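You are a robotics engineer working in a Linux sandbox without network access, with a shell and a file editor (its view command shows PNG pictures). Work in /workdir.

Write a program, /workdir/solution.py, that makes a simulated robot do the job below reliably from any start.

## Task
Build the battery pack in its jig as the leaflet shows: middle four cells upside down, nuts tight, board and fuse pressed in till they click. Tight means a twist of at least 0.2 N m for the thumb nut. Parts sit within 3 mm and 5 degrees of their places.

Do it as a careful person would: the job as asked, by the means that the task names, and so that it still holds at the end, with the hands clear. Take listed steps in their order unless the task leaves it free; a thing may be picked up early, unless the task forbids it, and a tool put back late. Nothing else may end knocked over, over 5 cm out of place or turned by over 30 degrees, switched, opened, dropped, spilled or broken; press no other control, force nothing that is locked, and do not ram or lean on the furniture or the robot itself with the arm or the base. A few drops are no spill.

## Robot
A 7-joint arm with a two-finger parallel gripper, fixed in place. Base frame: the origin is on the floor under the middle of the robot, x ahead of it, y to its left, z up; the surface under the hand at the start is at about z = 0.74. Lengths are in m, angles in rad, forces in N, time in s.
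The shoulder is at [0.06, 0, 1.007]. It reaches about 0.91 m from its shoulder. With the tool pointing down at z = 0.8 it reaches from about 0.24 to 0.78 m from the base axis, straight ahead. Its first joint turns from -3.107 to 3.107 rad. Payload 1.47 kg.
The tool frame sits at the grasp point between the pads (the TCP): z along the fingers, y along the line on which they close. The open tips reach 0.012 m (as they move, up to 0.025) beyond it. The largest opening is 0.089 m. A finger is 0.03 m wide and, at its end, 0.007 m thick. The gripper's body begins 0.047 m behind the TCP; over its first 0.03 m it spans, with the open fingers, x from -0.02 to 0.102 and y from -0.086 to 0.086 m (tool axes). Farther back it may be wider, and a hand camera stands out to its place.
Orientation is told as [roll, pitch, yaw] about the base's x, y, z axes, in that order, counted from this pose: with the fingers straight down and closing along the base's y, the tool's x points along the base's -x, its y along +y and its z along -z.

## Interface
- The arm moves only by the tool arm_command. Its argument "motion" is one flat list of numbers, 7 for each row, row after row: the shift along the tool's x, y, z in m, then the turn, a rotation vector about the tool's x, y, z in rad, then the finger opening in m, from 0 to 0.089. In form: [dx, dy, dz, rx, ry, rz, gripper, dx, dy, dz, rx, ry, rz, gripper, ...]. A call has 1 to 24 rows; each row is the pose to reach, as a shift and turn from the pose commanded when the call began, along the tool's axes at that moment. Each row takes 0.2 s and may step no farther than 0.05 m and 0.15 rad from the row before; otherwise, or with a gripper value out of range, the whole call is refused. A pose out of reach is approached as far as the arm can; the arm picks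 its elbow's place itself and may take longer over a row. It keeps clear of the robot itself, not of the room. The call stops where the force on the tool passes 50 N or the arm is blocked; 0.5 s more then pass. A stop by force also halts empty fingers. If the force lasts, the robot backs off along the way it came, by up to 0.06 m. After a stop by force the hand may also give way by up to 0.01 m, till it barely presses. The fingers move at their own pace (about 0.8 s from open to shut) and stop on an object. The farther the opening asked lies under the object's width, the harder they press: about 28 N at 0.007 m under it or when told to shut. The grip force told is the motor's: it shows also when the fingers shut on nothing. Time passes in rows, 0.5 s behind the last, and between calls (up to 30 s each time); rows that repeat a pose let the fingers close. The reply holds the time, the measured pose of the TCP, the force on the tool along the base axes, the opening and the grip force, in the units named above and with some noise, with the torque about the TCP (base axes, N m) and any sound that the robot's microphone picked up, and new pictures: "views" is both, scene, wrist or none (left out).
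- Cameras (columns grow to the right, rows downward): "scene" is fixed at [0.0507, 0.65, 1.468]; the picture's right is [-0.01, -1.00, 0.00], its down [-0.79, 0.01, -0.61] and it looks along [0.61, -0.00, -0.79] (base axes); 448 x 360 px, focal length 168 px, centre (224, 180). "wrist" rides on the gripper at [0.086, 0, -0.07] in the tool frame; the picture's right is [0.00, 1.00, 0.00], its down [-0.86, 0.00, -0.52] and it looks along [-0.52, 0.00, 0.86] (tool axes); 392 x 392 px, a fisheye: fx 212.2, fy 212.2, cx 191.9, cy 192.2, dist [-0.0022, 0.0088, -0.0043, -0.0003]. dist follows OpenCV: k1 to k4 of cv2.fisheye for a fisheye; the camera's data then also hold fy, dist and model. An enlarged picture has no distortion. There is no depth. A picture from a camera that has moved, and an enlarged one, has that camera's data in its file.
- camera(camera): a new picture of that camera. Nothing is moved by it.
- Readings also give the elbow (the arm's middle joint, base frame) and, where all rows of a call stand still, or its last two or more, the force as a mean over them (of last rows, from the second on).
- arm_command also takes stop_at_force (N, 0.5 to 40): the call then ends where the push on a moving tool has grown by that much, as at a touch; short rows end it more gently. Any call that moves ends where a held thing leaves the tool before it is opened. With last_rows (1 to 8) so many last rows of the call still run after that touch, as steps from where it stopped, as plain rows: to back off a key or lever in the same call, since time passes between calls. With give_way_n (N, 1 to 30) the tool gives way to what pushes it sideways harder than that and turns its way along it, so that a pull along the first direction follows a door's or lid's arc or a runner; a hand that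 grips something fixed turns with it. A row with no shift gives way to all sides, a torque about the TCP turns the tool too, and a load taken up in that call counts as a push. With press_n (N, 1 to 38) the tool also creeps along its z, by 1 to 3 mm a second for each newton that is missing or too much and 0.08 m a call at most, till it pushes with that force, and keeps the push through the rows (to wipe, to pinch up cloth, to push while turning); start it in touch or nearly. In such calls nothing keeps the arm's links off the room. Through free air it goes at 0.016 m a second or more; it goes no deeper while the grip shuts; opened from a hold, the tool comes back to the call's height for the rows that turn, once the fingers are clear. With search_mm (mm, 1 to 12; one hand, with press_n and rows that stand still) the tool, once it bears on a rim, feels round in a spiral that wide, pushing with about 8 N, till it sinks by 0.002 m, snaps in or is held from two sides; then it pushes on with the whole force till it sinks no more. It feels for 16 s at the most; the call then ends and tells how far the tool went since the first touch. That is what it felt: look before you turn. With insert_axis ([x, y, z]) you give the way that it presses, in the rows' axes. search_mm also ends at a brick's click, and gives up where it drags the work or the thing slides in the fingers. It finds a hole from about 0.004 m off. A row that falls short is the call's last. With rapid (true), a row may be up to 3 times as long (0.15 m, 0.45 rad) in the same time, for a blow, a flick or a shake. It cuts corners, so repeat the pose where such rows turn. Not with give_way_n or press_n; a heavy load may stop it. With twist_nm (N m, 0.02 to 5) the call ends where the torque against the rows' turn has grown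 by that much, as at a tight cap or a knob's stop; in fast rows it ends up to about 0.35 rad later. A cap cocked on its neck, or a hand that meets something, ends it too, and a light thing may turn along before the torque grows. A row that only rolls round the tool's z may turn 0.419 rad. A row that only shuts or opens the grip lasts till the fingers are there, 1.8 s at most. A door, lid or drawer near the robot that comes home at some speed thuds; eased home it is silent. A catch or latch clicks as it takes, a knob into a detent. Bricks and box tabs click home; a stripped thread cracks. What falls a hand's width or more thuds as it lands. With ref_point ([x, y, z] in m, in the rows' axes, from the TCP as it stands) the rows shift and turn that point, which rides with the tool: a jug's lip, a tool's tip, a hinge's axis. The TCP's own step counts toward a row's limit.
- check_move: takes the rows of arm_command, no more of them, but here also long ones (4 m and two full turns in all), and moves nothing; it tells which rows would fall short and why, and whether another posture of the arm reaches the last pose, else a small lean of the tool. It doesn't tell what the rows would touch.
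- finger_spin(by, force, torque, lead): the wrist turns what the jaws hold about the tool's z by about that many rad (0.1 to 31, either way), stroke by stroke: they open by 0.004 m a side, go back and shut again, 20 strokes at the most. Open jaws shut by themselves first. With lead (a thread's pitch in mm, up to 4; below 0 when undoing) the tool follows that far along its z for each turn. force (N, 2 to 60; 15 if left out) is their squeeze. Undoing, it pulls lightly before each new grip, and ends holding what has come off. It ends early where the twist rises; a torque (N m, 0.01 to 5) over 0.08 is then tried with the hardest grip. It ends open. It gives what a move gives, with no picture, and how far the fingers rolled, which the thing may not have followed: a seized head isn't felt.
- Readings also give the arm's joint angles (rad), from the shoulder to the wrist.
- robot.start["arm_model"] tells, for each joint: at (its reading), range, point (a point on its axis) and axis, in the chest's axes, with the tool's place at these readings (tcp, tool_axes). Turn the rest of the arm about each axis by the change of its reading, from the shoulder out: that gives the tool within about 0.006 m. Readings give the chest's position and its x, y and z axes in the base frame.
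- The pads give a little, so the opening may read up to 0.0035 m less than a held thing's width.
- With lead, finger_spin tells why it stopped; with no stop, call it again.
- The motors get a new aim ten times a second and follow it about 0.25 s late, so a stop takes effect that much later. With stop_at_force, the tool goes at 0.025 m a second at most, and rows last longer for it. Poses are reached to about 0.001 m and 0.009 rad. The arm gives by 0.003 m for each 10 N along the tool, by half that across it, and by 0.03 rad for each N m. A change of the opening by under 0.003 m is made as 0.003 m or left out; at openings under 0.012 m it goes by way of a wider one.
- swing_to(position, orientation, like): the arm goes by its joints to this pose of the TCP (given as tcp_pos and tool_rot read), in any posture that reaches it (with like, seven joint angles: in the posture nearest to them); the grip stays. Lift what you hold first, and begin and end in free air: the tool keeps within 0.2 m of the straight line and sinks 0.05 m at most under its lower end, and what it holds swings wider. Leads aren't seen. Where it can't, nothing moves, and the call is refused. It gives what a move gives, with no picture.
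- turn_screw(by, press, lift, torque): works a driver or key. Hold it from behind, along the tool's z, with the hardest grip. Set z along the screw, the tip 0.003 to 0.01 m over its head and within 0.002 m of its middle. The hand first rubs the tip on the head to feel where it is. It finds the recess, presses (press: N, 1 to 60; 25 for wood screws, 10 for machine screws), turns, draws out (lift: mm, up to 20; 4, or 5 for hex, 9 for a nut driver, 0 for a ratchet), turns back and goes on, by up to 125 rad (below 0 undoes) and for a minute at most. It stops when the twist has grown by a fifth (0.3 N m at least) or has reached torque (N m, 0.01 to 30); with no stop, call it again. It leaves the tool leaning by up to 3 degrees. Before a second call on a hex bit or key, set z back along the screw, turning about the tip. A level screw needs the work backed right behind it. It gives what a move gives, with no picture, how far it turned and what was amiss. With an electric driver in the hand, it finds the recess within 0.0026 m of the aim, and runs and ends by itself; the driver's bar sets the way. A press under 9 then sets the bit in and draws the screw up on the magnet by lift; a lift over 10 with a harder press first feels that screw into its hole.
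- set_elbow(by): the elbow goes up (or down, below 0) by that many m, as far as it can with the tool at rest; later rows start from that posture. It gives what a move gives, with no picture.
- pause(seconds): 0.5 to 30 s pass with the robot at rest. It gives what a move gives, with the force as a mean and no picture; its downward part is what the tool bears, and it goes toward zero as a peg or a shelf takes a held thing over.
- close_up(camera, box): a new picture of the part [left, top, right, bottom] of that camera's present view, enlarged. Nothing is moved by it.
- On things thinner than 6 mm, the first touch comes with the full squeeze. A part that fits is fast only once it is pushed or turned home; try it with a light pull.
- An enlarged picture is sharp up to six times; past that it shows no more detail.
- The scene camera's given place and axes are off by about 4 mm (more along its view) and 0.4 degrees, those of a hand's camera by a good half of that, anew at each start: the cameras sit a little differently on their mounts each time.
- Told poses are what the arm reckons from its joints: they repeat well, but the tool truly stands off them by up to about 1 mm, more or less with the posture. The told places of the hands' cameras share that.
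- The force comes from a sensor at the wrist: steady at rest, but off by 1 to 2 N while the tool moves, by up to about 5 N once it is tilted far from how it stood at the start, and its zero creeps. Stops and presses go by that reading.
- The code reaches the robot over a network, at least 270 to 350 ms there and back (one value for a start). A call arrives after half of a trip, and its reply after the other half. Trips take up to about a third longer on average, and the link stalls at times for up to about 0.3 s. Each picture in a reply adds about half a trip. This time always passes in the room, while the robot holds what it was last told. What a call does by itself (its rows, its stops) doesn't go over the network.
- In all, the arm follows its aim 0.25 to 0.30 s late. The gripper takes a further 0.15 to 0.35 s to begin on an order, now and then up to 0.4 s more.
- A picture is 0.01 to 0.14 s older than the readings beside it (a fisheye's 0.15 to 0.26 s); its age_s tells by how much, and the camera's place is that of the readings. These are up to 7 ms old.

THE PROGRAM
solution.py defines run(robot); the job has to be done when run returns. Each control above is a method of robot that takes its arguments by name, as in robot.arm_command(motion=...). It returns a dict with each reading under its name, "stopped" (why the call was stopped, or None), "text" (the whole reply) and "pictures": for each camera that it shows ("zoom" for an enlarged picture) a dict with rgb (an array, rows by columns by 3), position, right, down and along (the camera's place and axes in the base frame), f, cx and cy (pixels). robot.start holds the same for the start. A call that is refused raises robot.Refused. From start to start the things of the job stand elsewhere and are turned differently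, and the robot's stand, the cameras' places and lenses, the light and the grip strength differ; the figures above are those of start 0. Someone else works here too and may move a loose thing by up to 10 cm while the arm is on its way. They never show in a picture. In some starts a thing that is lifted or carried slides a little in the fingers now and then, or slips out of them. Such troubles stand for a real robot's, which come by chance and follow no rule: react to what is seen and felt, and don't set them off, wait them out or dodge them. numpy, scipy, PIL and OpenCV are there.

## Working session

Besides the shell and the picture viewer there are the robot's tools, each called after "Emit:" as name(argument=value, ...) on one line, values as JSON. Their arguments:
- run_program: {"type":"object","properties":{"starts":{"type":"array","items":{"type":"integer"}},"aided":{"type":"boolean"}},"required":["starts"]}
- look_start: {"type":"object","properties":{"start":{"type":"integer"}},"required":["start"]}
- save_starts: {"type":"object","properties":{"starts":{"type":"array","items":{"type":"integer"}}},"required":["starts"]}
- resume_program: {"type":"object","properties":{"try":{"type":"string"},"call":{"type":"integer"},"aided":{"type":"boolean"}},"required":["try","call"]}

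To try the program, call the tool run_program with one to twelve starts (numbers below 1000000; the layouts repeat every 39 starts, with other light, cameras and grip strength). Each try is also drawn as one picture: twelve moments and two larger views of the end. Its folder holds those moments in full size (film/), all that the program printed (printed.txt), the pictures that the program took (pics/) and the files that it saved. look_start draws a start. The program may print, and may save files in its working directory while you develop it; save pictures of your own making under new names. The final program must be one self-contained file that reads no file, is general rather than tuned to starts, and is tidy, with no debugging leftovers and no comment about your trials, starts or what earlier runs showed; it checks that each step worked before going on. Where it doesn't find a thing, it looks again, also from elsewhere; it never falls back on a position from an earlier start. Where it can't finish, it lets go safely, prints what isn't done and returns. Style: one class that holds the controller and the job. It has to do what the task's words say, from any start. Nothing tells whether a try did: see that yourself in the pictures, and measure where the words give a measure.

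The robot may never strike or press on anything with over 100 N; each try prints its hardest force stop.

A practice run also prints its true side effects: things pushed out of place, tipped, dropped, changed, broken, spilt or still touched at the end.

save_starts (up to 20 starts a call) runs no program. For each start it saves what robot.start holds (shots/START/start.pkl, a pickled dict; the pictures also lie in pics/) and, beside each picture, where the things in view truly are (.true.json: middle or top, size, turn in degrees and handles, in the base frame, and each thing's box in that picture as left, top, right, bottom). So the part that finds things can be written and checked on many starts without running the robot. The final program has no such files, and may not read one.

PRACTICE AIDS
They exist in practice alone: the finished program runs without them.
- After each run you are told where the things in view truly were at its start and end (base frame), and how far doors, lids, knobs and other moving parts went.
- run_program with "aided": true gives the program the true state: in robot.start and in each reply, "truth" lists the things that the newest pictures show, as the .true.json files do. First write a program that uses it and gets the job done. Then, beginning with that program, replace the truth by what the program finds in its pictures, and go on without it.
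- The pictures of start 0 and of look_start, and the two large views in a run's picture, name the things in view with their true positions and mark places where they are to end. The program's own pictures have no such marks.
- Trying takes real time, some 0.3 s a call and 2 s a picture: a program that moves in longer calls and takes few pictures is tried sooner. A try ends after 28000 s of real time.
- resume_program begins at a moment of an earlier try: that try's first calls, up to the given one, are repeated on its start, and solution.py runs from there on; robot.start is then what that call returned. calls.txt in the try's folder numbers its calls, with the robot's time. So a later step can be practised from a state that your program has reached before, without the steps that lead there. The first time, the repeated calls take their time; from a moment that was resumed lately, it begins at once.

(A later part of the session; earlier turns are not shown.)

```bash
cd /workdir && cat src/5_see.py
```

```text
    # ------------------------------------------------------------ looking

    def view_of(self, picture):
        """A view of a new picture. From here on the tool's place is reckoned from the camera's."""
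        self.rebias(self.bias + (camera_pose(picture) @ inv(self.mount) - self.tool)[:3, 3])
        view = make_view(picture, camera_pose(picture) @ self.mount_error)
        view.blockers = [(None, self.tool, hand_solids(self.gap))]
        view.blockers += [(thing, thing.pose, thing.part.solids) for thing in self.things]
        return view

    def close_up(self, points):
        """An enlarged view of the place of these points, taken once the arm has come to rest."""
        self.call("pause", seconds=0.5)
        pixels = project(make_view(self.lens, self.tool @ self.mount @ self.mount_error), points)
        size = len(self.lens["rgb"])
        half = np.clip(np.ptp(pixels, axis=0).max() / 2 + 10, size / 12, size / 2 - 30)
        middle = np.clip((pixels.min(0) + pixels.max(0)) / 2, half, size - half)
        reply = self.robot.close_up(camera="wrist", box=[int(v) for v in (*middle - half, *middle + half)])
        return self.view_of(reply["pictures"]["zoom"])

    def viewpoint(self, target, heading, tilt, distance):
        """The tool's pose at which the camera looks at a point from this far."""
        tool = tool_pose(0, 0, 0, heading, tilt)
        return pose(*(target - apply(tool @ self.mount, [0, 0, distance]))) @ tool

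    def viewpoints(self, target, distance):
        """The free poses from which the camera looks down at a point, the handiest first."""
        tools = [self.viewpoint(target, heading_of(self.aim) + turn, tilt, distance)
                 for tilt in (15, 0, 30, 45, 60) for turn in sorted(wrap(turns(12)), key=abs)]
        tools = [tool for tool in tools if self.reaches(tool) and self.is_clear([tool], 0.015)]
        if not tools:
            raise RuntimeError("a thing lies where it can't be looked at")
        return tools

    def covered(self, view):
        """The pixels that show the hand, its load or the fisheye's rim."""
        size = len(view.image)
        steps = np.arange(1.5, size, 4)
        pixels = np.stack(np.meshgrid(steps, steps), -1)
        near = [entry for entry in view.blockers if not entry[0] or entry[0] is self.held]
        mask = hidden(near, view.camera[:3, 3], apply(view.camera, 0.5 * rays(view, pixels)))
        mask |= norm(pixels - view.centre, axis=-1) > view.f[0]
        mask = cv2.resize(mask.astype(np.uint8), (size, size), interpolation=cv2.INTER_NEAREST)
        return cv2.dilate(mask, np.ones((7, 7), np.uint8)) > 0

    def look(self):
        """Takes a picture and brings the map up to date with it."""
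        view = self.view_of(self.robot.camera(camera="wrist")["pictures"]["wrist"])
        view.plan = plan_of(view, self.covered(view))
        seen = np.argwhere(view.plan[::2, ::2] == MAT) * 2 * MM - PLAN_REACH + view.camera[:2, 3]
        self.mat[self.on_map(seen)] = True
        view.blockers = [entry for entry in view.blockers if not entry[0] or not self.is_loose(entry[0])]
        for part in SOUGHT:
            if part is not JIG or not self.jig:
                self.update(view, part)
                view.blockers += [(thing, thing.pose, part.solids) for thing in self.loose(part)]
        return view

    def is_loose(self, thing):
        return not thing.in_pack and thing is not self.held

    def loose(self, part):
        return [thing for thing in self.things if thing.part.name == part.name and self.is_loose(thing)]

    def add(self, part, T, score=1.0):
        self.things.append(SimpleNamespace(part=part, pose=T, score=score, eyes=[], doubts=0, in_pack=False))
        return self.things[-1]

    def forget(self, thing):
        self.things = [other for other in self.things if other is not thing]

    def update(self, view, part):
        """Moves, adds and drops the map's things of one kind by what a view shows."""
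        found = []
        for score, T in candidates(view, part, TABLE + 0.018 * (part is LID), 0.45):
            T = self.grounded(view, part, T)
            anchors = apply(T, part.marks[0][0]) + [0, 0, 0.002]
            if (in_sight(view, anchors) & steep(view, anchors, 1.4)).mean() > 0.6 and not self.clashes(part, T):
                found.append((score, T))
        eye, size = view.camera[:3, 3], np.ptp(part.corners, axis=0)[:2].max()
        top = part.corners.mean(0) + [0, 0, 0.035 * (part is CELL)]
        for thing in self.loose(part):
            place = apply(thing.pose, top)
            level = [on_sight(view, T, top, place[2]) if thing.score > 1 else T for _, T in found]
            away = [norm(apply(T, top) - place) for T in level]
            if away and min(away) < max(0.012, 0.15 * size):
                score, T = found.pop(int(np.argmin(away)))
                thing.eyes = thing.eyes * int(min(away) < max(0.006, 0.05 * size)) + [eye]
                if score > part.sure and (score > thing.score or min(away) > 0.0035):
                    thing.part, thing.score = part, score
                    thing.pose = self.refined(view, thing, T)
            elif part not in FIXED and (self.in_plain_sight(view, thing) or self.clashes(part, thing.pose)):
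                self.forget(thing)
                self.trace_('gone', thing)  #DBG
        for score, T in found:
            if score > part.sure:
                thing = self.add(part, T, score)
                thing.pose, thing.eyes = self.refined(view, thing, T), [eye]
                self.trace_('new', thing)  #DBG
        for thing in sorted(self.loose(part), key=lambda thing: (thing.doubts, -thing.score))[1:]:
            if part in FIXED or (part in SINGLE and thing.score < 0.9):
                self.forget(thing)
        for lid in self.loose(LID) if part is LID else ():
            rest = (self.loose(REST) or [self.add(REST, lid.pose)])[0]
            rest.pose = lid.pose if apart(rest.pose, lid.pose) < 0.015 else rest.pose

    def clashes(self, part, T):
        """Whether a part at this pose would stand inside a big thing that stays put, or is a piece of another.

        A leaflet that turns its back on the robot is the table's edge.
        """
        if part is LEAFLET:
            return apply(inv(T), self.arm.points[0])[1] > 0
        if part in FIXED or part is LID:
            return False
        if part is TUMBLED and any(norm(apply(thing.pose, points)[:, :2] - T[:2, 3], axis=1).min() < 0.023
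                                   for thing in self.things for points, colours in thing.part.marks[:1]
                                   if colours & (RED | ORANGE) and thing.part is not TUMBLED):
            return True
        points = apply(T, part.skin)
        inside = [distance_to(solid, apply(inv(thing.pose), points)) < 0 for thing in self.things
                  if thing.part in FIXED and (thing.part, part) != (TRAY, CELL) for solid in thing.part.solids]
        return np.any(inside, 0).mean() > 0.15

    def refined(self, view, thing, T):
        return fit([view], thing, T, ON_SURFACE, 0.005)[0] if len(thing.part.skin) > 100 else T

    def in_plain_sight(self, view, thing):
        points = apply(thing.pose, np.vstack([points for points, _ in thing.part.marks]))
        shown = on_plan(view, points[:, 0] + 1j * points[:, 1], points[:, 2]) > 0
        return (in_sight(view, points + [0, 0, 0.002], thing) & steep(view, points, 1.0) & shown).mean() > 0.95

    def grounded(self, view, part, T):
        """A pose at a thing's usual height, moved along the line of sight onto what it lies on."""
        mark = part.marks[0][0].mean(0)
        if part is LID and any(distance_to(REST.solids[0], apply(inv(rest.pose), [T[:3, 3]])) > 0.015
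                               for rest in self.loose(REST)):
            return on_sight(view, T, mark, TABLE + mark[2])
        if part in FIXED or part is LID:
            return T
        for carrier in [thing for kind in CARRIERS + (TRAY, REST) if kind is not part for thing in self.loose(kind)]:
            middle, half, _ = carrier.part.solids[0]
            lift = 0.004 if (carrier.part, part) == (TRAY, CELL) else carrier.pose[2, 3] + middle[2] + half[2] - TABLE
            on_top = on_sight(view, T, mark, apply(T, mark)[2] + lift)
            if (np.abs(apply(inv(carrier.pose) @ on_top, mark) - middle)[:2] < half[:2]).all():
                return on_top
        return T

    def measure(self, thing):
        """Measures a loose thing in a close-up. Tells whether it is what the map takes it for."""
        part, T = thing.part, thing.pose
        view, guesses = self.close_up(apply(T, part.corners)), [T]
        if part is SHORT_STRIP:
            guesses.append(T @ CROSSWISE)
        if part is LYING_CELL:
            guesses = [way @ pose(z=along) for way, along in product((T, T @ UPSIDE_DOWN), (0, 0.01, -0.01))]
            bands = [shows(view, apply(guess, BAND), DARK) for guess in guesses]
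            guesses = [guess for guess, band in zip(guesses, bands) if band > max(bands) - 0.3]
        if part is CELL:
            guesses += [on_sight(view, T, [0, 0, 0.07], TABLE + 0.07 + height) for height in (0, 0.004, 0.022)]
        if part is LID:
            guesses = [on_sight(view, T, point, TABLE + height)
                       for point, height in product(grid((0, -112, 112), [0], [0]), (0.018, 0))]
        if part.name == NUT.name:
            guesses = nut_guesses(view, T)
        T, share = max((best_fit(view, thing, guesses, ON_SURFACE, reach) for reach in (0.003, 0.007)),
                       key=lambda result: result[1])
        if share < 0.7:
            tilted, more = fit([view], thing, T, ANYHOW)
            T, share = (tilted, more) if more > share + 0.15 else (T, share)
        self.debug('measure', view, thing, T, share)  #DBG
        if share > 0.5:
            thing.pose, thing.score = T, 2.0
            if part.name == NUT.name:
                thing.part = min((NUT, NUT_ON_EDGE, NUT_ON_HEAD), key=lambda way: abs(way.rest[2, 2] - T[2, 2]))
        return share > 0.5

    def views_round(self, point, distance, take_view):
        """Takes views of a point from three sides, as far apart as they can be with the point in sight."""
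        self.spread(OPEN)
        others = [(thing, thing.pose, thing.part.solids) for thing in self.things
                  if away_from(thing, point[None]) > 0.003]
        tools, views = self.viewpoints(point, distance), []
        tools = [tool for tool in tools if not hidden(others, (tool @ self.mount)[:3, 3], point[None])[0]] or tools
        for _ in range(3):
            away = [min((apart(tool @ self.mount, view.camera) for view in views), default=0) for tool in tools]
            self.travel(tools[np.argmax(away)])
            views.append(take_view())
        return views

    def is_missing(self, part):
        """Whether fewer of a part than the pack takes are on the map for certain."""
        names = [part.name] + [CELL.name] * (part is LYING_CELL) + [TUMBLED.name] * (part is FUSE)
        count = sum(thing.part.name in names and is_certain(thing) for thing in self.things)
        return count < {LYING_CELL.name: len(POCKETS), NUT.name: len(STUDS)}.get(part.name, 1)

    def find_perched(self, part, near):
        """Looks round a point for a part that has come to lie on or against something; gives it if there is one."""
        views, middle = self.views_round(np.r_[near[:2], TABLE + 0.04], 0.26, self.look), part.corners.mean(0)
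        if not self.is_missing(part):
            return None
        if part is LYING_CELL:
            return self.find_stray_cell(views, near)
        fits = [fit(views, SimpleNamespace(part=part), T, PERCHED, 0.005) for T in perches(views, part, near)]
        self.dump(views, part, near, fits)  #DBG
        for T, share in sorted(fits, key=lambda result: -result[1]):
            if share > 0.65 and apply(T - part.rest, middle)[2] > TABLE + 0.006 and not self.clashes(part, T):
                return self.replace(self.loose(part), part, T)
        return None

    def find_stray_cell(self, views, near):
        """A cell, at any slope, that these views of a point show and that isn't on the map, if there is one."""
        middle, guesses = CELL.corners.mean(0), stray_cells(views, near)
        if guesses:
            views = views + self.views_round(apply(guesses[0], middle), 0.22, self.look)
        fits = fit_cells(views, stray_cells(views, near) + perches(views, LYING_CELL, near))
        self.dump(views, LYING_CELL, near, fits)  #DBG
        for T, share in sorted(fits, key=lambda result: -result[1]):
            free = all(away_from(thing, apply(T, [middle])) > 0 for thing in self.things if is_certain(thing))
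            if share > 0.52 and free and stray_teal(views, apply(T, grid([0], [0], range(14, 63, 6)))).mean() > 0:
                T = T @ pose(yaw=np.arctan2(-T[2, 1], -T[2, 0]))
                return self.replace(self.loose(CELL) + self.loose(LYING_CELL), CELL if T[2, 2] > 0.9 else LYING_CELL, T)
        return None

    def replace(self, things, part, T):
        """Puts a part on the map instead of those of these things that are about where it is."""
        for thing in things:
            if norm(apply(T - thing.pose, part.corners.mean(0))) < 0.023:
                self.forget(thing)
        return self.add(part, T, 2.0)

    def measure_tumbled(self, fuse):
        """Looks at a fuse from three sides and notes it as tumbled, with x towards its face and z up.

        Gives its body's axes in that frame; None if it isn't the fuse.
        """
        middle = apply(fuse.pose, fuse.part.corners.mean(0))
        views = self.views_round(middle, 0.19, lambda: self.close_up(middle + grid((-25, 25), (-25, 25), [0])))
        T, miss = min((fit_block(views, FUSE_BODY, colours, middle) for colours in (ORANGE, ORANGE | YELLOW)),
                      key=lambda result: result[1])
        print('   tumbled', self.robot.n, T[:3].round(3).tolist(), miss)  #DBG
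        if miss > MM:
            fuse.doubts += 1
            return None
        self.things = [thing for thing in self.things if thing.part not in (FUSE, TUMBLED)] + [fuse]
        fuse.part, fuse.pose = TUMBLED, pose(*T[:3, 3], np.arctan2(T[1, 0], T[0, 0]))
        return (inv(fuse.pose) @ T)[:3, :3].T

    def check_hold(self, view=None):
        """Looks at the held thing and corrects where it is taken to sit in the fingers."""
        view = view or self.close_up(apply(self.held.pose, self.held.part.corners))
        pinch = self.tool @ pose(z=tip_of(self.gap) - 0.006)
        slacks = ([0.0005, 0.0003, 0.0005, 0.003, 0.006, 0.004], [0.003, 0.0005, 0.004, 0.03, 0.1, 0.01])
        part, held = self.held.part, self.held.pose
        T, share = fit([view], self.held, held, slacks[0], 0.002, pinch)
        guesses = [raised(pinch @ pitch(turn) @ inv(pinch) @ held, -slide)
                   for slide, turn in product((0, 0.005), (0, 8, -8))]
        if part in (UPPER, LID):
            guesses += [held @ pose(along) for along in np.arange(part.corners[0, 0], part.corners[-1, 0], 0.006)]
        if share < 0.65:
            slipped, more = max((fit([view], self.held, guess, slacks[1], 0.004, pinch) for guess in guesses),
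                                key=lambda result: result[1])
            T, share = (slipped, more) if more > share + 0.15 else (T, share)
        self.debug('hold', view, self.held, T, share, pinch)  #DBG
        self.held.pose, self.grasp = T, SimpleNamespace(tool=inv(T) @ self.tool, width=self.grasp.width)
        return share > (0.5 if part.symmetry else 0.35)

    def find_socket(self, seat):
        """Measures the held fuse and its socket in one close-up. Gives the fuse's seat as it shows there."""
        view = self.close_up(np.vstack([apply(self.held.pose, FUSE.corners), apply(seat, SOCKET.corners)]))
        if not self.check_hold(view):
            raise RuntimeError("the fuse doesn't sit in the fingers as it should")
        view.blockers = [entry for entry in view.blockers if not entry[0] or entry[0] is self.held]
        socket, guesses = SimpleNamespace(part=SOCKET, pose=seat), [raised(seat, way * MM) for way in (0, 0.8, -0.8)]
        T, share = best_fit(view, socket, guesses, [0.0008] * 3 + [0.001, 0.001, 0.003], 0.0012)
        self.debug('socket', view, socket, T, share, seat)  #DBG
        return T if share > 0.6 else seat

    def sits(self, thing, target):
        """Measures a thing in the pack in a close-up. Tells whether it is at its place."""
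        view = self.close_up(apply(target, thing.part.corners))
        T, share = fit([view], thing, target, IN_PLACE, 0.002)
        best = max(share + 0.2, 0.6)
        for slack, reach in ((LEANING, 0.004), (ANYHOW, 0.006)):
            if share < 0.55:
                askew, more = fit([view], thing, target, slack, reach)
                T, share = (askew, more) if more > best else (T, share)
        if thing.part in STRIPS and share < 0.82:
            shifted, more = best_fit(view, thing, [target @ pose(k * 0.004) for k in range(-4, 5)], ANYHOW, 0.004)
            T, share = (shifted, more) if more > max(share + 0.12, 0.82) else (T, share)
        T = T if share >= 0.55 else target
        self.debug('sits', view, thing, T, share)  #DBG
        thing.pose, thing.score, way, turn = T, share, 0.0027, 4.5
        if thing.part in (CELL, LYING_CELL):
            top, way, turn = T if T[2, 2] > 0 else T @ UPSIDE_DOWN, 0.004, 6
            if (shows(view, apply(top, circle(6.8, 70, 16)), RED) > 0.25) != (T[2, 2] > 0):
                return False
        return (share > SEEN and norm(apply(T - target, thing.part.corners.mean(0))) < way
                and angle_between(T, target) < np.radians(turn))

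    def sits_as_seen_from_above(self, thing, target):
        self.travel(self.viewpoints(apply(target, thing.part.corners.mean(0)), 0.22)[0])
        return self.sits(thing, target)

    def is_seated(self, thing, target):
        return self.sits(thing, target) or self.sits_as_seen_from_above(thing, target)

    def survey(self, wide=False):
        """Looks over the table from a fan of places; wide, also from others, near and far."""
        out = self.jig.pose[:2, 3] - self.arm.points[0, :2]
        fan = [(turn, 0.52, 1.02, 20) for turn in (40, 20, 0, -20, -40)]
        if wide:
            fan = [(turn, radius, 0.98, tilt) for radius, tilt, turns_ in (
                (0.56, 20, range(-60, 61, 20)), (0.34, 0, range(70, -71, -28))) for turn in turns_]
        if wrap(self.joints[0] - np.arctan2(out[1], out[0])) < 0:
            fan.reverse()
        for turn, radius, height, tilt in fan:
            self.look_from(np.arctan2(out[1], out[0]) + np.radians(turn), radius, height, tilt)

    def look_from(self, azimuth, radius, height, tilt):
        """Looks outwards and down from a place that is told from the shoulder, if the hand gets there."""
        place = self.arm.points[0, :2] + radius * np.array([np.cos(azimuth), np.sin(azimuth)])
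        tool = tool_pose(*place, height, azimuth, tilt)
        if self.reaches(tool) and self.is_clear([tool], 0.025):
            with suppress(RuntimeError):
                self.travel(tool)
            self.look()

    def find_jig(self):
        """Looks for the jig, first where the mat shows, then farther and farther round."""
        self.look()
        shoulder, searched = self.arm.points[0, :2], False
        for turn, radius in zip((0, -20, 20, 0, -15, 15, -45, 45, -80, 80), [0.44] * 3 + [0.55] * 3 + [0.44] * 4):
            known = [thing.pose[:2, 3] for thing in self.loose(JIG)] or np.argwhere(self.mat) * MAP_STEP - MAP_REACH
            out = (np.mean(known, 0) if len(known) else self.tool[:2, 3]) - shoulder
            azimuth = np.arctan2(out[1], out[0]) + np.radians(turn if searched or not self.loose(JIG) else 0)
            searched = bool(self.loose(JIG))
            self.look_from(azimuth, radius, 1.05, 26)
            if self.loose(JIG) and self.loose(LEAFLET):
                return
        if not self.loose(JIG):
            raise RuntimeError("the jig isn't to be seen")

    def calibrate(self):
        """Measures the jig from several sides, and with it how the camera sits on its mount."""
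        jig = self.loose(JIG)[0]
        middle, views, mounts = apply(jig.pose, [0, 0, 0.03]), [], []
        out = middle[:2] - self.arm.points[0, :2]
        self.mount_error = np.eye(4)
        for turn, tilt in ((-2.7, 0), (-1.6, 0), (0, 30), (0, -12), (1.6, 0), (2.7, 0)):
            tool = self.viewpoint(middle, np.arctan2(out[1], out[0]) + turn, tilt, 0.25)
            if self.reaches(tool) and self.is_clear([tool], 0.02):
                self.travel(tool)
                views.append(self.close_up(apply(jig.pose, grid((-112, 112), (-28, 28), [26]))))
                mounts.append(untwist(inv(pose(*-self.bias) @ self.tool @ self.mount) @ views[-1].camera))
        T, error, share = fit_mount(views, jig)
        for view in views[2:3]: self.debug('jig', view, jig, T, share)  #DBG
        if len(views) < 3 or share < 0.6:
            raise RuntimeError("the jig couldn't be measured")
        self.things = [thing for thing in self.things if thing.part in FIXED and thing.part is not REST]
        self.mount = self.mount @ twist(np.mean(mounts, 0))
        self.jig, self.mount_error, jig.pose, jig.in_pack = jig, error, T, True
```

```bash
cd /workdir && cat src/9_dev.py; cat mk.py; cat runs/067_start230/calls.txt | sed -n 95,260p | cut -c1-170
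```

```text
# ================================================================ DEV HARNESS
import pickle, base64, zlib, time, traceback
np.set_printoptions(suppress=True, linewidth=200, precision=4)
RESUME = None
LAST = None
HOOK = None
SKIP = ()
PARTS = {p.name: p for p in SOUGHT}


import builtins
DBG = []
def print(*a, **k):
    s = ' '.join(map(str, a))
    if not DBG: DBG.append(open('dbg.txt', 'w'))
    DBG[0].write(s + '\n'); DBG[0].flush()
    if not s.startswith((' ', '== step', 'mount')): builtins.print(f'[{NOW[0].n if NOW else 0}]', s[:200])
NOW = []


class Proxy:
    def __init__(s, robot, n=0):
        s.r, s.n, s.t, s.truth = robot, n, 0, None
        s.start, s.Refused = robot.start, robot.Refused; NOW.append(s)
        s.log = open('log.txt', 'w'); s.tf = open('truth.pkl', 'wb')

    def __getattr__(s, name):
        def f(**kw):
            try:
                r = getattr(s.r, name)(**kw)
            except s.Refused as e:
                print('  REFUSED', s.n, name, str(e)[:200]); raise
            s.n += 1
            s.t = r.get('t', s.t)
            if r.get('truth') and r.get('pictures'): s.truth = r['truth']; pickle.dump((s.n, s.truth), s.tf); s.tf.flush()
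            o = {k: v for k, v in kw.items() if k != 'motion'}
            if 'motion' in kw: o['rows'] = len(kw['motion']) // 7; o['last'] = np.round(kw['motion'][-7:], 4).tolist()
            if name == 'swing_to': o = {k: np.round(v, 3).tolist() for k, v in o.items()}
            keys = {k: v for k, v in r.items() if k not in ('text', 'pictures', 'truth', 'elbow', 'chest position', 'chest axes', 'ft_torque') and not k.startswith('joints allow') and v is not None}
            s.log.write(f'{s.n} {name} {o} -> {keys}\n'); s.log.flush()
            extra = {k: (v[:75] if k == 'stopped' else v) for k, v in keys.items() if not k.startswith('stopped in') and k not in ('t', 'tcp_pos', 'tool_rot', 'contact_force', 'finger_gap', 'gripper_force', 'joint angles', 'mean force', 'stops so far')}
            if extra and 'tcp_pos' in r and not (len(extra) == 1 and 'changed by as much' in str(r.get('stopped'))): print(f'  [{s.n}] {name}', r['tcp_pos'], 'F', r['contact_force'], 'gap', r['finger_gap'], str(extra)[:330])
            return r
        return f


def debug(self, tag, view, thing, T, share, frame=None):
    P = self.robot
    d = untwist(inv(frame if frame is not None else pose(*thing.pose[:3, 3])) @ T @ inv(thing.pose) @ (frame if frame is not None else pose(*thing.pose[:3, 3])))
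    msg = f'  [{P.n}] {tag} {thing.part.name} share {share:.2f} change {(d[:3] * 1000).round(1)} {np.degrees(d[3:]).round(1)}'
    mid = apply(T, thing.part.corners.mean(0))
    msg += f' at {mid.round(4)}'
    truth = P.truth['things'] if isinstance(P.truth, dict) else P.truth
    if truth:
        best = min(truth, key=lambda t: norm(np.array(t.get('centre', [9, 9, 9])) - mid))
        e = mid - best.get('centre', [9, 9, 9])
        if norm(e) < 0.03: msg += f" | vs {best['name'][:12]} {(e * 1000).round(1)} tilt {best.get('tilt')}"
    FULL.write(msg + '\n'); FULL.flush()
    if share < 0.6 or tag == 'jig' or (tag == 'sits' and thing.part.symmetry) or np.abs(d[:3]).max() > (0.002 if tag != 'measure' else 0.006): print(msg)
    im = cv2.resize((view.image[..., ::-1] * 255).astype(np.uint8), None, fx=2, fy=2, interpolation=cv2.INTER_CUBIC)
    local, normals, found = trace(view, thing, T, 0.0005)
    if len(local):
        miss = misses(view, T, local, normals)[0]
        for (u, v), ok in zip(project(view, apply(T, local)), found & (np.abs(miss) < 0.6 + view.f[0] / 1000)):
            cv2.circle(im, (int(u * 2 + 1), int(v * 2 + 1)), 1, (255, 0, 255) if ok else (0, 255, 255), -1)
    cv2.imwrite(f'd{P.n:04d}_{tag}_{len(glob_(P.n, tag))}.jpg', im)
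    pickle.dump(dict(camera=view.camera, part=thing.part.name, T=T, before=thing.pose, tool=self.tool, gap=self.gap, n=P.n, tag=tag,
                     things=[(t.part.name, t.pose, t is thing) for t in self.things]), FITS); FITS.flush()


def glob_(n, tag):
    import glob
    return glob.glob(f'd{n:04d}_{tag}_*.jpg')


def trace_(self, tag, thing):
    self.robot.log.write(f'# {tag} {thing.part.name} {thing.score:.2f} {thing.pose[:3, 3].round(3)} {np.degrees(yaw_of(thing.pose)):.0f}\n')


def dump(self, views, part, near, fits):
    P = self.robot; near = pose(*near)
    for T, share in sorted(fits, key=lambda r: -r[1])[:1]: print('   perched', P.n, part.name, round(share, 2), apply(T, part.corners.mean(0)).round(3), T[:3, 2].round(2))
    pack = lambda t: None if t is None else dict(vars(t), part=t.part.name)
    data = [dict(vars(v), image=(v.image * 255).astype(np.uint8), blockers=[(pack(t), T, s) for t, T, s in v.blockers]) for v in views]
    open(f'perch{P.n:04d}.bin', 'wb').write(zlib.compress(pickle.dumps((data, part.name, near, P.truth, [pack(t) for t in self.things]))))


PackBuilder.debug, PackBuilder.trace_, PackBuilder.dump = debug, trace_, dump


def save(b, k):
    st = {a: v for a, v in vars(b).items() if a not in ('robot', 'things', 'jig', 'held', 'lost')}
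    st['things'] = [dict(vars(t), part=t.part.name) for t in b.things]
    st['jig'] = next((i for i, t in enumerate(b.things) if t is b.jig), None)
    st['held'] = next((i for i, t in enumerate(b.things) if t is b.held), None)
    st['lens'] = dict(b.lens, rgb=np.zeros_like(b.lens['rgb']))
    open(f'state{k:02d}.bin', 'wb').write(zlib.compress(pickle.dumps((k, b.robot.n, st))))


def run(robot):
    global FITS, FULL
    FULL = open('fits.txt', 'w')
    FITS = open('fits.pkl', 'wb')
    first = 0
    if RESUME:
        first, n, st = pickle.loads(zlib.decompress(base64.b64decode(RESUME)))
        b = PackBuilder.__new__(PackBuilder)
        vars(b).update(st)
        b.robot = Proxy(robot, n)
        b.things = [SimpleNamespace(**{'doubts': 0, 'eyes': [np.zeros(3), np.ones(3)], **t, 'part': PARTS[t['part']]}) for t in st['things']]
        b.jig, b.held = (None if st[a] is None else b.things[st[a]] for a in ('jig', 'held'))
        vars(b).setdefault('avoided', []); vars(b).setdefault('bias', np.zeros(3)); vars(b)['lost'] = None; vars(b).setdefault('clicked', False); vars(b).setdefault('force', np.zeros(3))
    else:
        b = PackBuilder(Proxy(robot))
    if HOOK:
        return HOOK(b)
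    steps = b.steps()
    for k in range(first, len(steps) if LAST is None else LAST + 1):
        if k in SKIP: continue
        save(b, k)
        print(f'== step {k} {steps[k][0]} call {b.robot.n} t {b.robot.t} cpu {time.process_time():.0f}')
        if b.build(steps[k:k + 1]):
            break
    else:
        save(b, k + 1)
    with suppress(RuntimeError): b.rise()
    print(f'== end call {b.robot.n} t {b.robot.t} cpu {time.process_time():.0f}')
    for t in b.things:
        if not t.in_pack: print('   map', t.part.name, round(t.score, 2), t.pose[:3, 3].round(3), round(np.degrees(yaw_of(t.pose)))) if LAST == 0 and (t.part is not CELL or t.pose[2, 3] < 0.742) else 0
    print('   cells', len(b.loose(CELL)))
#!/usr/bin/env python3
"mk.py [--from RUN STEP] [--last K] [--hook FILE] : dev build"
import sys,glob,base64,pickle,zlib,subprocess
sys.path.insert(0,'/workdir/dev')
from show import rundir
a=sys.argv[1:]
lib=''.join(open(f).read() for f in sorted(glob.glob('/workdir/src/[1-6]_*.py')))
open('/workdir/dev/lib.py','w').write(lib)
s=lib+open('/workdir/src/9_dev.py').read()
if '--from' in a:
    i=a.index('--from'); run=rundir(a[i+1])
    raw=open('%s/state%02d.bin'%(run,int(a[i+2])),'rb').read()
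    print('resume',run.split('/')[-1],'call',pickle.loads(zlib.decompress(raw))[1])
    s=s.replace('RESUME = None','RESUME = %r'%base64.b64encode(raw))
if '--last' in a: s=s.replace('LAST = None','LAST = %d'%int(a[a.index('--last')+1]))
if '--skip' in a: s=s.replace('SKIP = ()','SKIP = '+a[a.index('--skip')+1])
if '--tries' in a: s=s.replace('ATTEMPTS = 7','ATTEMPTS = '+a[a.index('--tries')+1])
if '--once' in a: s=s.replace('ATTEMPTS = 7','ATTEMPTS = 1')
if '--hook' in a: s+='\n'+open(a[a.index('--hook')+1]).read()+'\nHOOK = hook\n'
open('/workdir/solution.py','w').write(s); compile(s,'solution.py','exec'); print('ok',len(s.splitlines()))
95 169.3 s arm_command
96 171.1 s arm_command
97 172.4 s arm_command
98 173.6 s arm_command
99 174.9 s pause
100 175.2 s close_up
101 177.7 s swing_to
102 178.8 s arm_command
103 180.6 s arm_command
104 180.9 s camera
105 183.0 s pause
106 183.3 s close_up
107 185.2 s arm_command
108 190.1 s arm_command
109 191.7 s arm_command
110 193.4 s arm_command
111 195.2 s arm_command
112 197.3 s swing_to
113 198.5 s arm_command
114 199.9 s pause
115 200.2 s close_up
116 202.5 s arm_command
117 207.8 s arm_command
118 209.3 s arm_command
119 210.5 s arm_command
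120 212.3 s arm_command
121 213.6 s pause
122 213.9 s close_up
123 216.8 s swing_to
124 218.1 s arm_command
125 218.4 s camera
126 220.4 s pause
127 220.7 s close_up
128 222.7 s arm_command
129 227.7 s arm_command
130 229.3 s arm_command
131 231.0 s arm_command
132 232.6 s arm_command
133 239.8 s swing_to
134 241.4 s arm_command
135 241.7 s camera
136 243.7 s pause
137 244.0 s close_up
138 245.7 s arm_command
139 249.1 s arm_command
140 250.3 s arm_command
141 254.6 s arm_command
142 254.9 s camera
143 256.8 s pause
144 257.2 s close_up
145 258.6 s arm_command
146 261.7 s arm_command
147 262.9 s arm_command
148 267.3 s arm_command
149 267.6 s camera
150 269.6 s pause
151 269.9 s close_up
152 271.3 s arm_command
153 274.7 s arm_command
154 276.1 s arm_command
155 280.4 s arm_command
156 280.7 s camera
157 282.6 s pause
158 282.9 s close_up
159 284.3 s arm_command
160 287.6 s arm_command
161 288.8 s arm_command
162 290.4 s arm_command
163 291.7 s pause
164 292.0 s close_up
165 295.3 s swing_to
166 296.8 s arm_command
167 297.1 s camera
168 299.0 s pause
169 299.3 s close_up
170 300.9 s arm_command
171 305.2 s arm_command
172 306.7 s arm_command
173 307.9 s arm_command
174 309.4 s arm_command
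175 311.2 s arm_command
176 311.6 s camera
177 314.0 s arm_command
178 315.2 s arm_command
179 315.6 s camera
180 317.5 s pause
181 317.8 s close_up
182 319.8 s arm_command
183 324.8 s arm_command
184 326.5 s arm_command
185 328.1 s arm_command
186 329.8 s arm_command
187 336.0 s swing_to
188 337.5 s arm_command
189 337.8 s camera
190 339.6 s pause
191 340.0 s close_up
192 341.4 s arm_command
193 344.7 s arm_command
194 345.9 s arm_command
195 346.9 s arm_command
196 351.1 s arm_command
197 351.5 s camera
198 353.3 s pause
199 353.6 s close_up
200 355.1 s arm_command
201 358.1 s arm_command
202 359.6 s arm_command
203 363.8 s arm_command
204 364.1 s camera
205 366.1 s pause
206 366.4 s close_up
207 367.8 s arm_command
208 370.9 s arm_command
209 372.1 s arm_command
210 376.4 s arm_command
211 376.8 s camera
212 378.7 s pause
213 379.0 s close_up
214 380.4 s arm_command
215 383.5 s arm_command
216 384.9 s arm_command
217 386.4 s arm_command
218 387.7 s pause
219 388.0 s close_up
220 391.3 s swing_to
221 392.9 s arm_command
222 393.2 s camera
223 395.1 s pause
224 395.4 s close_up
225 396.8 s arm_command
226 401.1 s arm_command
227 402.6 s arm_command
228 403.9 s arm_command
229 405.5 s arm_command
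230 407.4 s arm_command
231 407.7 s camera
232 410.1 s arm_command
233 411.4 s arm_command
234 411.7 s camera
235 413.6 s pause
236 413.9 s close_up
237 415.9 s arm_command
238 420.9 s arm_command
239 422.6 s arm_command
240 424.2 s arm_command
241 425.9 s arm_command
242 432.1 s swing_to
243 433.6 s arm_command
244 433.9 s camera
245 435.9 s pause
246 436.3 s close_up
247 437.6 s arm_command
248 440.6 s arm_command
249 442.0 s arm_command
250 446.2 s arm_command
251 446.5 s camera
252 448.6 s pause
253 448.9 s close_up
254 450.3 s arm_command
255 453.4 s arm_command
256 454.9 s arm_command
257 458.9 s arm_command
258 459.3 s camera
259 461.2 s pause
260 461.5 s close_up
```

```bash
cd /workdir && cat ov.py | head -40; ls runs/067_start230/pics | sed -n 60,130p | tr '\n' ' '; cat runs/067_start230/pics/$(ls runs/067_start230/pics | grep json | sed -n 45p)
```

```text
#!/usr/bin/env python3
"ov.py RUN cols scale n... : overlays (dNNNN) or pictures (pNNN) by call number"
import sys,glob,cv2; sys.path.insert(0,'/workdir/dev')
from show import grid
from show import pic_of,rundir
run=rundir(sys.argv[1]); fs=[]
for a in sys.argv[4:]:
    if a[0]=='p': fs+=[pic_of(run)[int(a[1:])]]
    elif a.isdigit(): fs+=sorted(glob.glob('%s/d%04d_*.jpg'%(run,int(a))))
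    else: fs+=sorted(glob.glob('%s/d*_%s_*.jpg'%(run,a)))
ims=[cv2.resize(cv2.imread(f),(784,784),interpolation=cv2.INTER_CUBIC)[...,::-1] for f in fs]
grid(ims,'/workdir/pics/a.png',int(sys.argv[2]),float(sys.argv[3]),[f.split('/')[-1][:-4] for f in fs])
129_wrist.png 132_zoom.json 132_zoom.png 142_zoom.json 142_zoom.png 150_zoom.json 150_zoom.png 153_wrist.json 153_wrist.png 156_zoom.json 156_zoom.png 165_wrist.json 165_wrist.png 167_zoom.json 167_zoom.png 173_wrist.json 173_wrist.png 175_zoom.json 175_zoom.png 181_wrist.json 181_wrist.png 183_zoom.json 183_zoom.png 189_wrist.json 189_wrist.png 191_zoom.json 191_zoom.png 198_zoom.json 198_zoom.png 201_wrist.json 201_wrist.png 203_zoom.json 203_zoom.png 211_wrist.json 211_wrist.png 214_wrist.json 214_wrist.png 216_zoom.json 216_zoom.png 225_wrist.json 225_wrist.png 227_zoom.json 227_zoom.png 234_wrist.json 234_wrist.png 236_zoom.json 236_zoom.png 242_wrist.json 242_wrist.png 244_zoom.json 244_zoom.png 249_wrist.json 249_wrist.png 251_zoom.json 251_zoom.png 258_zoom.json 258_zoom.png 261_wrist.json 261_wrist.png 263_zoom.json 263_zoom.png 271_wrist.json 271_wrist.png 274_wrist.json 274_wrist.png 276_zoom.json 276_zoom.png 285_wrist.json 285_wrist.png 287_zoom.json 287_zoom.png {"position": [0.6296, 0.1344, 0.859], "right": [-0.9666, -0.2566, 0.0032], "down": [-0.0562, 0.2236, 0.973], "along": [-0.2504, 0.9403, -0.2305], "f": 212.2, "cx": 191.9, "cy": 192.2, "fy": 212.2, "dist": [-0.0022, 0.0088, -0.0043, -0.0003], "model": "fisheye", "age_s": 0.25}
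```

```bash
cd /workdir && sed -n 1,310p src/2_parts.py | grep -n "LYING_CELL\|TO_LAY\|MINUS_END\|PLUS_END\|def \|BOARD\|LEAFLET" ; grep -n "def hand_solids" -A32 src/1_geom.py src/2_parts.py
```

```text
20:def but(colours):
24:def circle(radius, z, count=8):
28:def border(hx, hy, z, nx, ny):
33:def edge_rows(points, tangent, outward, step):
37:def line(a, b, outward, step, count):
43:def ring(x, y, z, radius, step, count=16):
48:def rect(x0, x1, y0, y1, z, step, nx, ny):
55:def outline(low, high, eye, step, counts):
70:def flanks(x, y, z0, z1, radius, eye, step, count):
80:def facing(rows, eye):
84:def jig_edges(eye):
93:def cell_end(z, plus):
99:def cell_edges(eye):
108:def upper_edges(eye):
115:def strip_edges(eye, half):
125:def lid_edges(eye):
132:def nut_edges(eye):
145:def board_edges(eye):
153:def fuse_edges(eye):
164:def socket_edges(eye):
174:def leaflet_edges(eye):
179:def part(name, edges, solids, marks, symmetry=1, rest=np.eye(4), grasps=(), rough=(), sure=0.74):
192:def strip(name, half):
203:def cell(name, marks, **more):
207:def tipped_nut(rest, grasps):
223:PLUS_END = [slant_grasp(21, tilt, 61, 7) for tilt in (60, 50, 65)]
224:TO_LAY = [slant_grasp(21, 45, 64, 7)]
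227:MINUS_END = [slant_grasp(21, tilt, 61, 7, UPSIDE_DOWN) for tilt in (60, 50, 65)]
229:LEAFLET = part("leaflet", leaflet_edges,
257:LYING_CELL = cell("lying cell", [(grid([-9], (-5, 0, 5), (63, 59, 13)), TEAL), (BAND, DARK),
261:                  rest=CELL_LYING, grasps=PLUS_END + MINUS_END,
278:BOARD = part("circuit board", board_edges,
308:SOUGHT = [LEAFLET, JIG, TRAY, CELL, UPPER, LID, REST, BOARD, LYING_CELL, LONG_STRIP, SHORT_STRIP, NUT, FUSE, TUMBLED]
src/1_geom.py:139:def hand_solids(gap):
src/1_geom.py-140-    """The fingers (first four), their links and the gripper's body, in the tool frame."""
src/1_geom.py-141-    h, t = gap / 2 / MM, tip_of(gap) / MM
src/1_geom.py-142-    solids = []
src/1_geom.py-143-    for width, thick, z0, z1 in ((15, 7, t - 18, t), (16, 11, t - 40, t - 18),
src/1_geom.py-144-                                 (18, 24, t - 58, t - 40), (20, 42, -77, t - 58)):
src/1_geom.py-145-        solids += [box(-width, width, h, h + thick, z0, z1), box(-width, width, -h - thick, -h, z0, z1)]
src/1_geom.py-146-    return solids + [box(-22, 22, -50, 50, -77, -42), box(-38, 38, -55, 55, -170, -52)]
src/1_geom.py-147-
src/1_geom.py-148-
src/1_geom.py-149-@lru_cache(maxsize=None)
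src/1_geom.py-150-def hand_skin(gap):
src/1_geom.py-151-    """Points on the fingers, and points on the rest of the hand, its camera and the wrist."""
src/1_geom.py-152-    solids = hand_solids(gap)
src/1_geom.py-153-    rest = [skin(s, 0.011) for s in solids[4:-1]]
src/1_geom.py-154-    rest += [skin(s, 0.016) for s in (solids[-1], box(55, 104, -28, 28, -120, -55))]
src/1_geom.py-155-    rest += [skin(box(-45, 45, -45, 45, -210, -170), 0.03), skin(box(-62, 62, -70, 70, -300, -210), 0.04)]
src/1_geom.py-156-    return np.vstack([skin(s, 0.004) for s in solids[:4]]), np.vstack(rest)
src/1_geom.py-157-
src/1_geom.py-158-
src/1_geom.py-159-def top_grasps(width, height, alongs=(0,), headings=(0, np.pi), leans=((0, 0),), frame=np.eye(4), deep=10):
src/1_geom.py-160-    """Grasps from above, with the fingers' lowest point at this height in a frame of the part (mm).
src/1_geom.py-161-
src/1_geom.py-162-    A grasp is the tool's pose in the part's frame and the width between the pads. A lean is a tilt
src/1_geom.py-163-    and a roll, in degrees. The pads' lowest mm, by deep, are centred on the place along the frame's x.
src/1_geom.py-164-    """
src/1_geom.py-165-    grasps, tip = [], tip_of(width * MM) / MM
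src/1_geom.py-166-    for (tilt, roll), along, heading in product(leans, alongs, headings):
src/1_geom.py-167-        tool = tool_pose(0, 0, 0, heading, tilt) @ twist([0, 0, 0, np.radians(roll), 0, 0])
src/1_geom.py-168-        pad = apply(tool, grid(range(-15, 16), [0], tip - np.arange(20)))
src/1_geom.py-169-        middle = pad[pad[:, 2] < pad[:, 2].min() + deep * MM].mean(0)
src/1_geom.py-170-        lowest = apply(tool, grid((-15, 15), (-width / 2, width / 2), [tip]))[:, 2].min()
src/1_geom.py-171-        shift = np.array([along, 0, height]) * MM - [*middle[:2], lowest]
```

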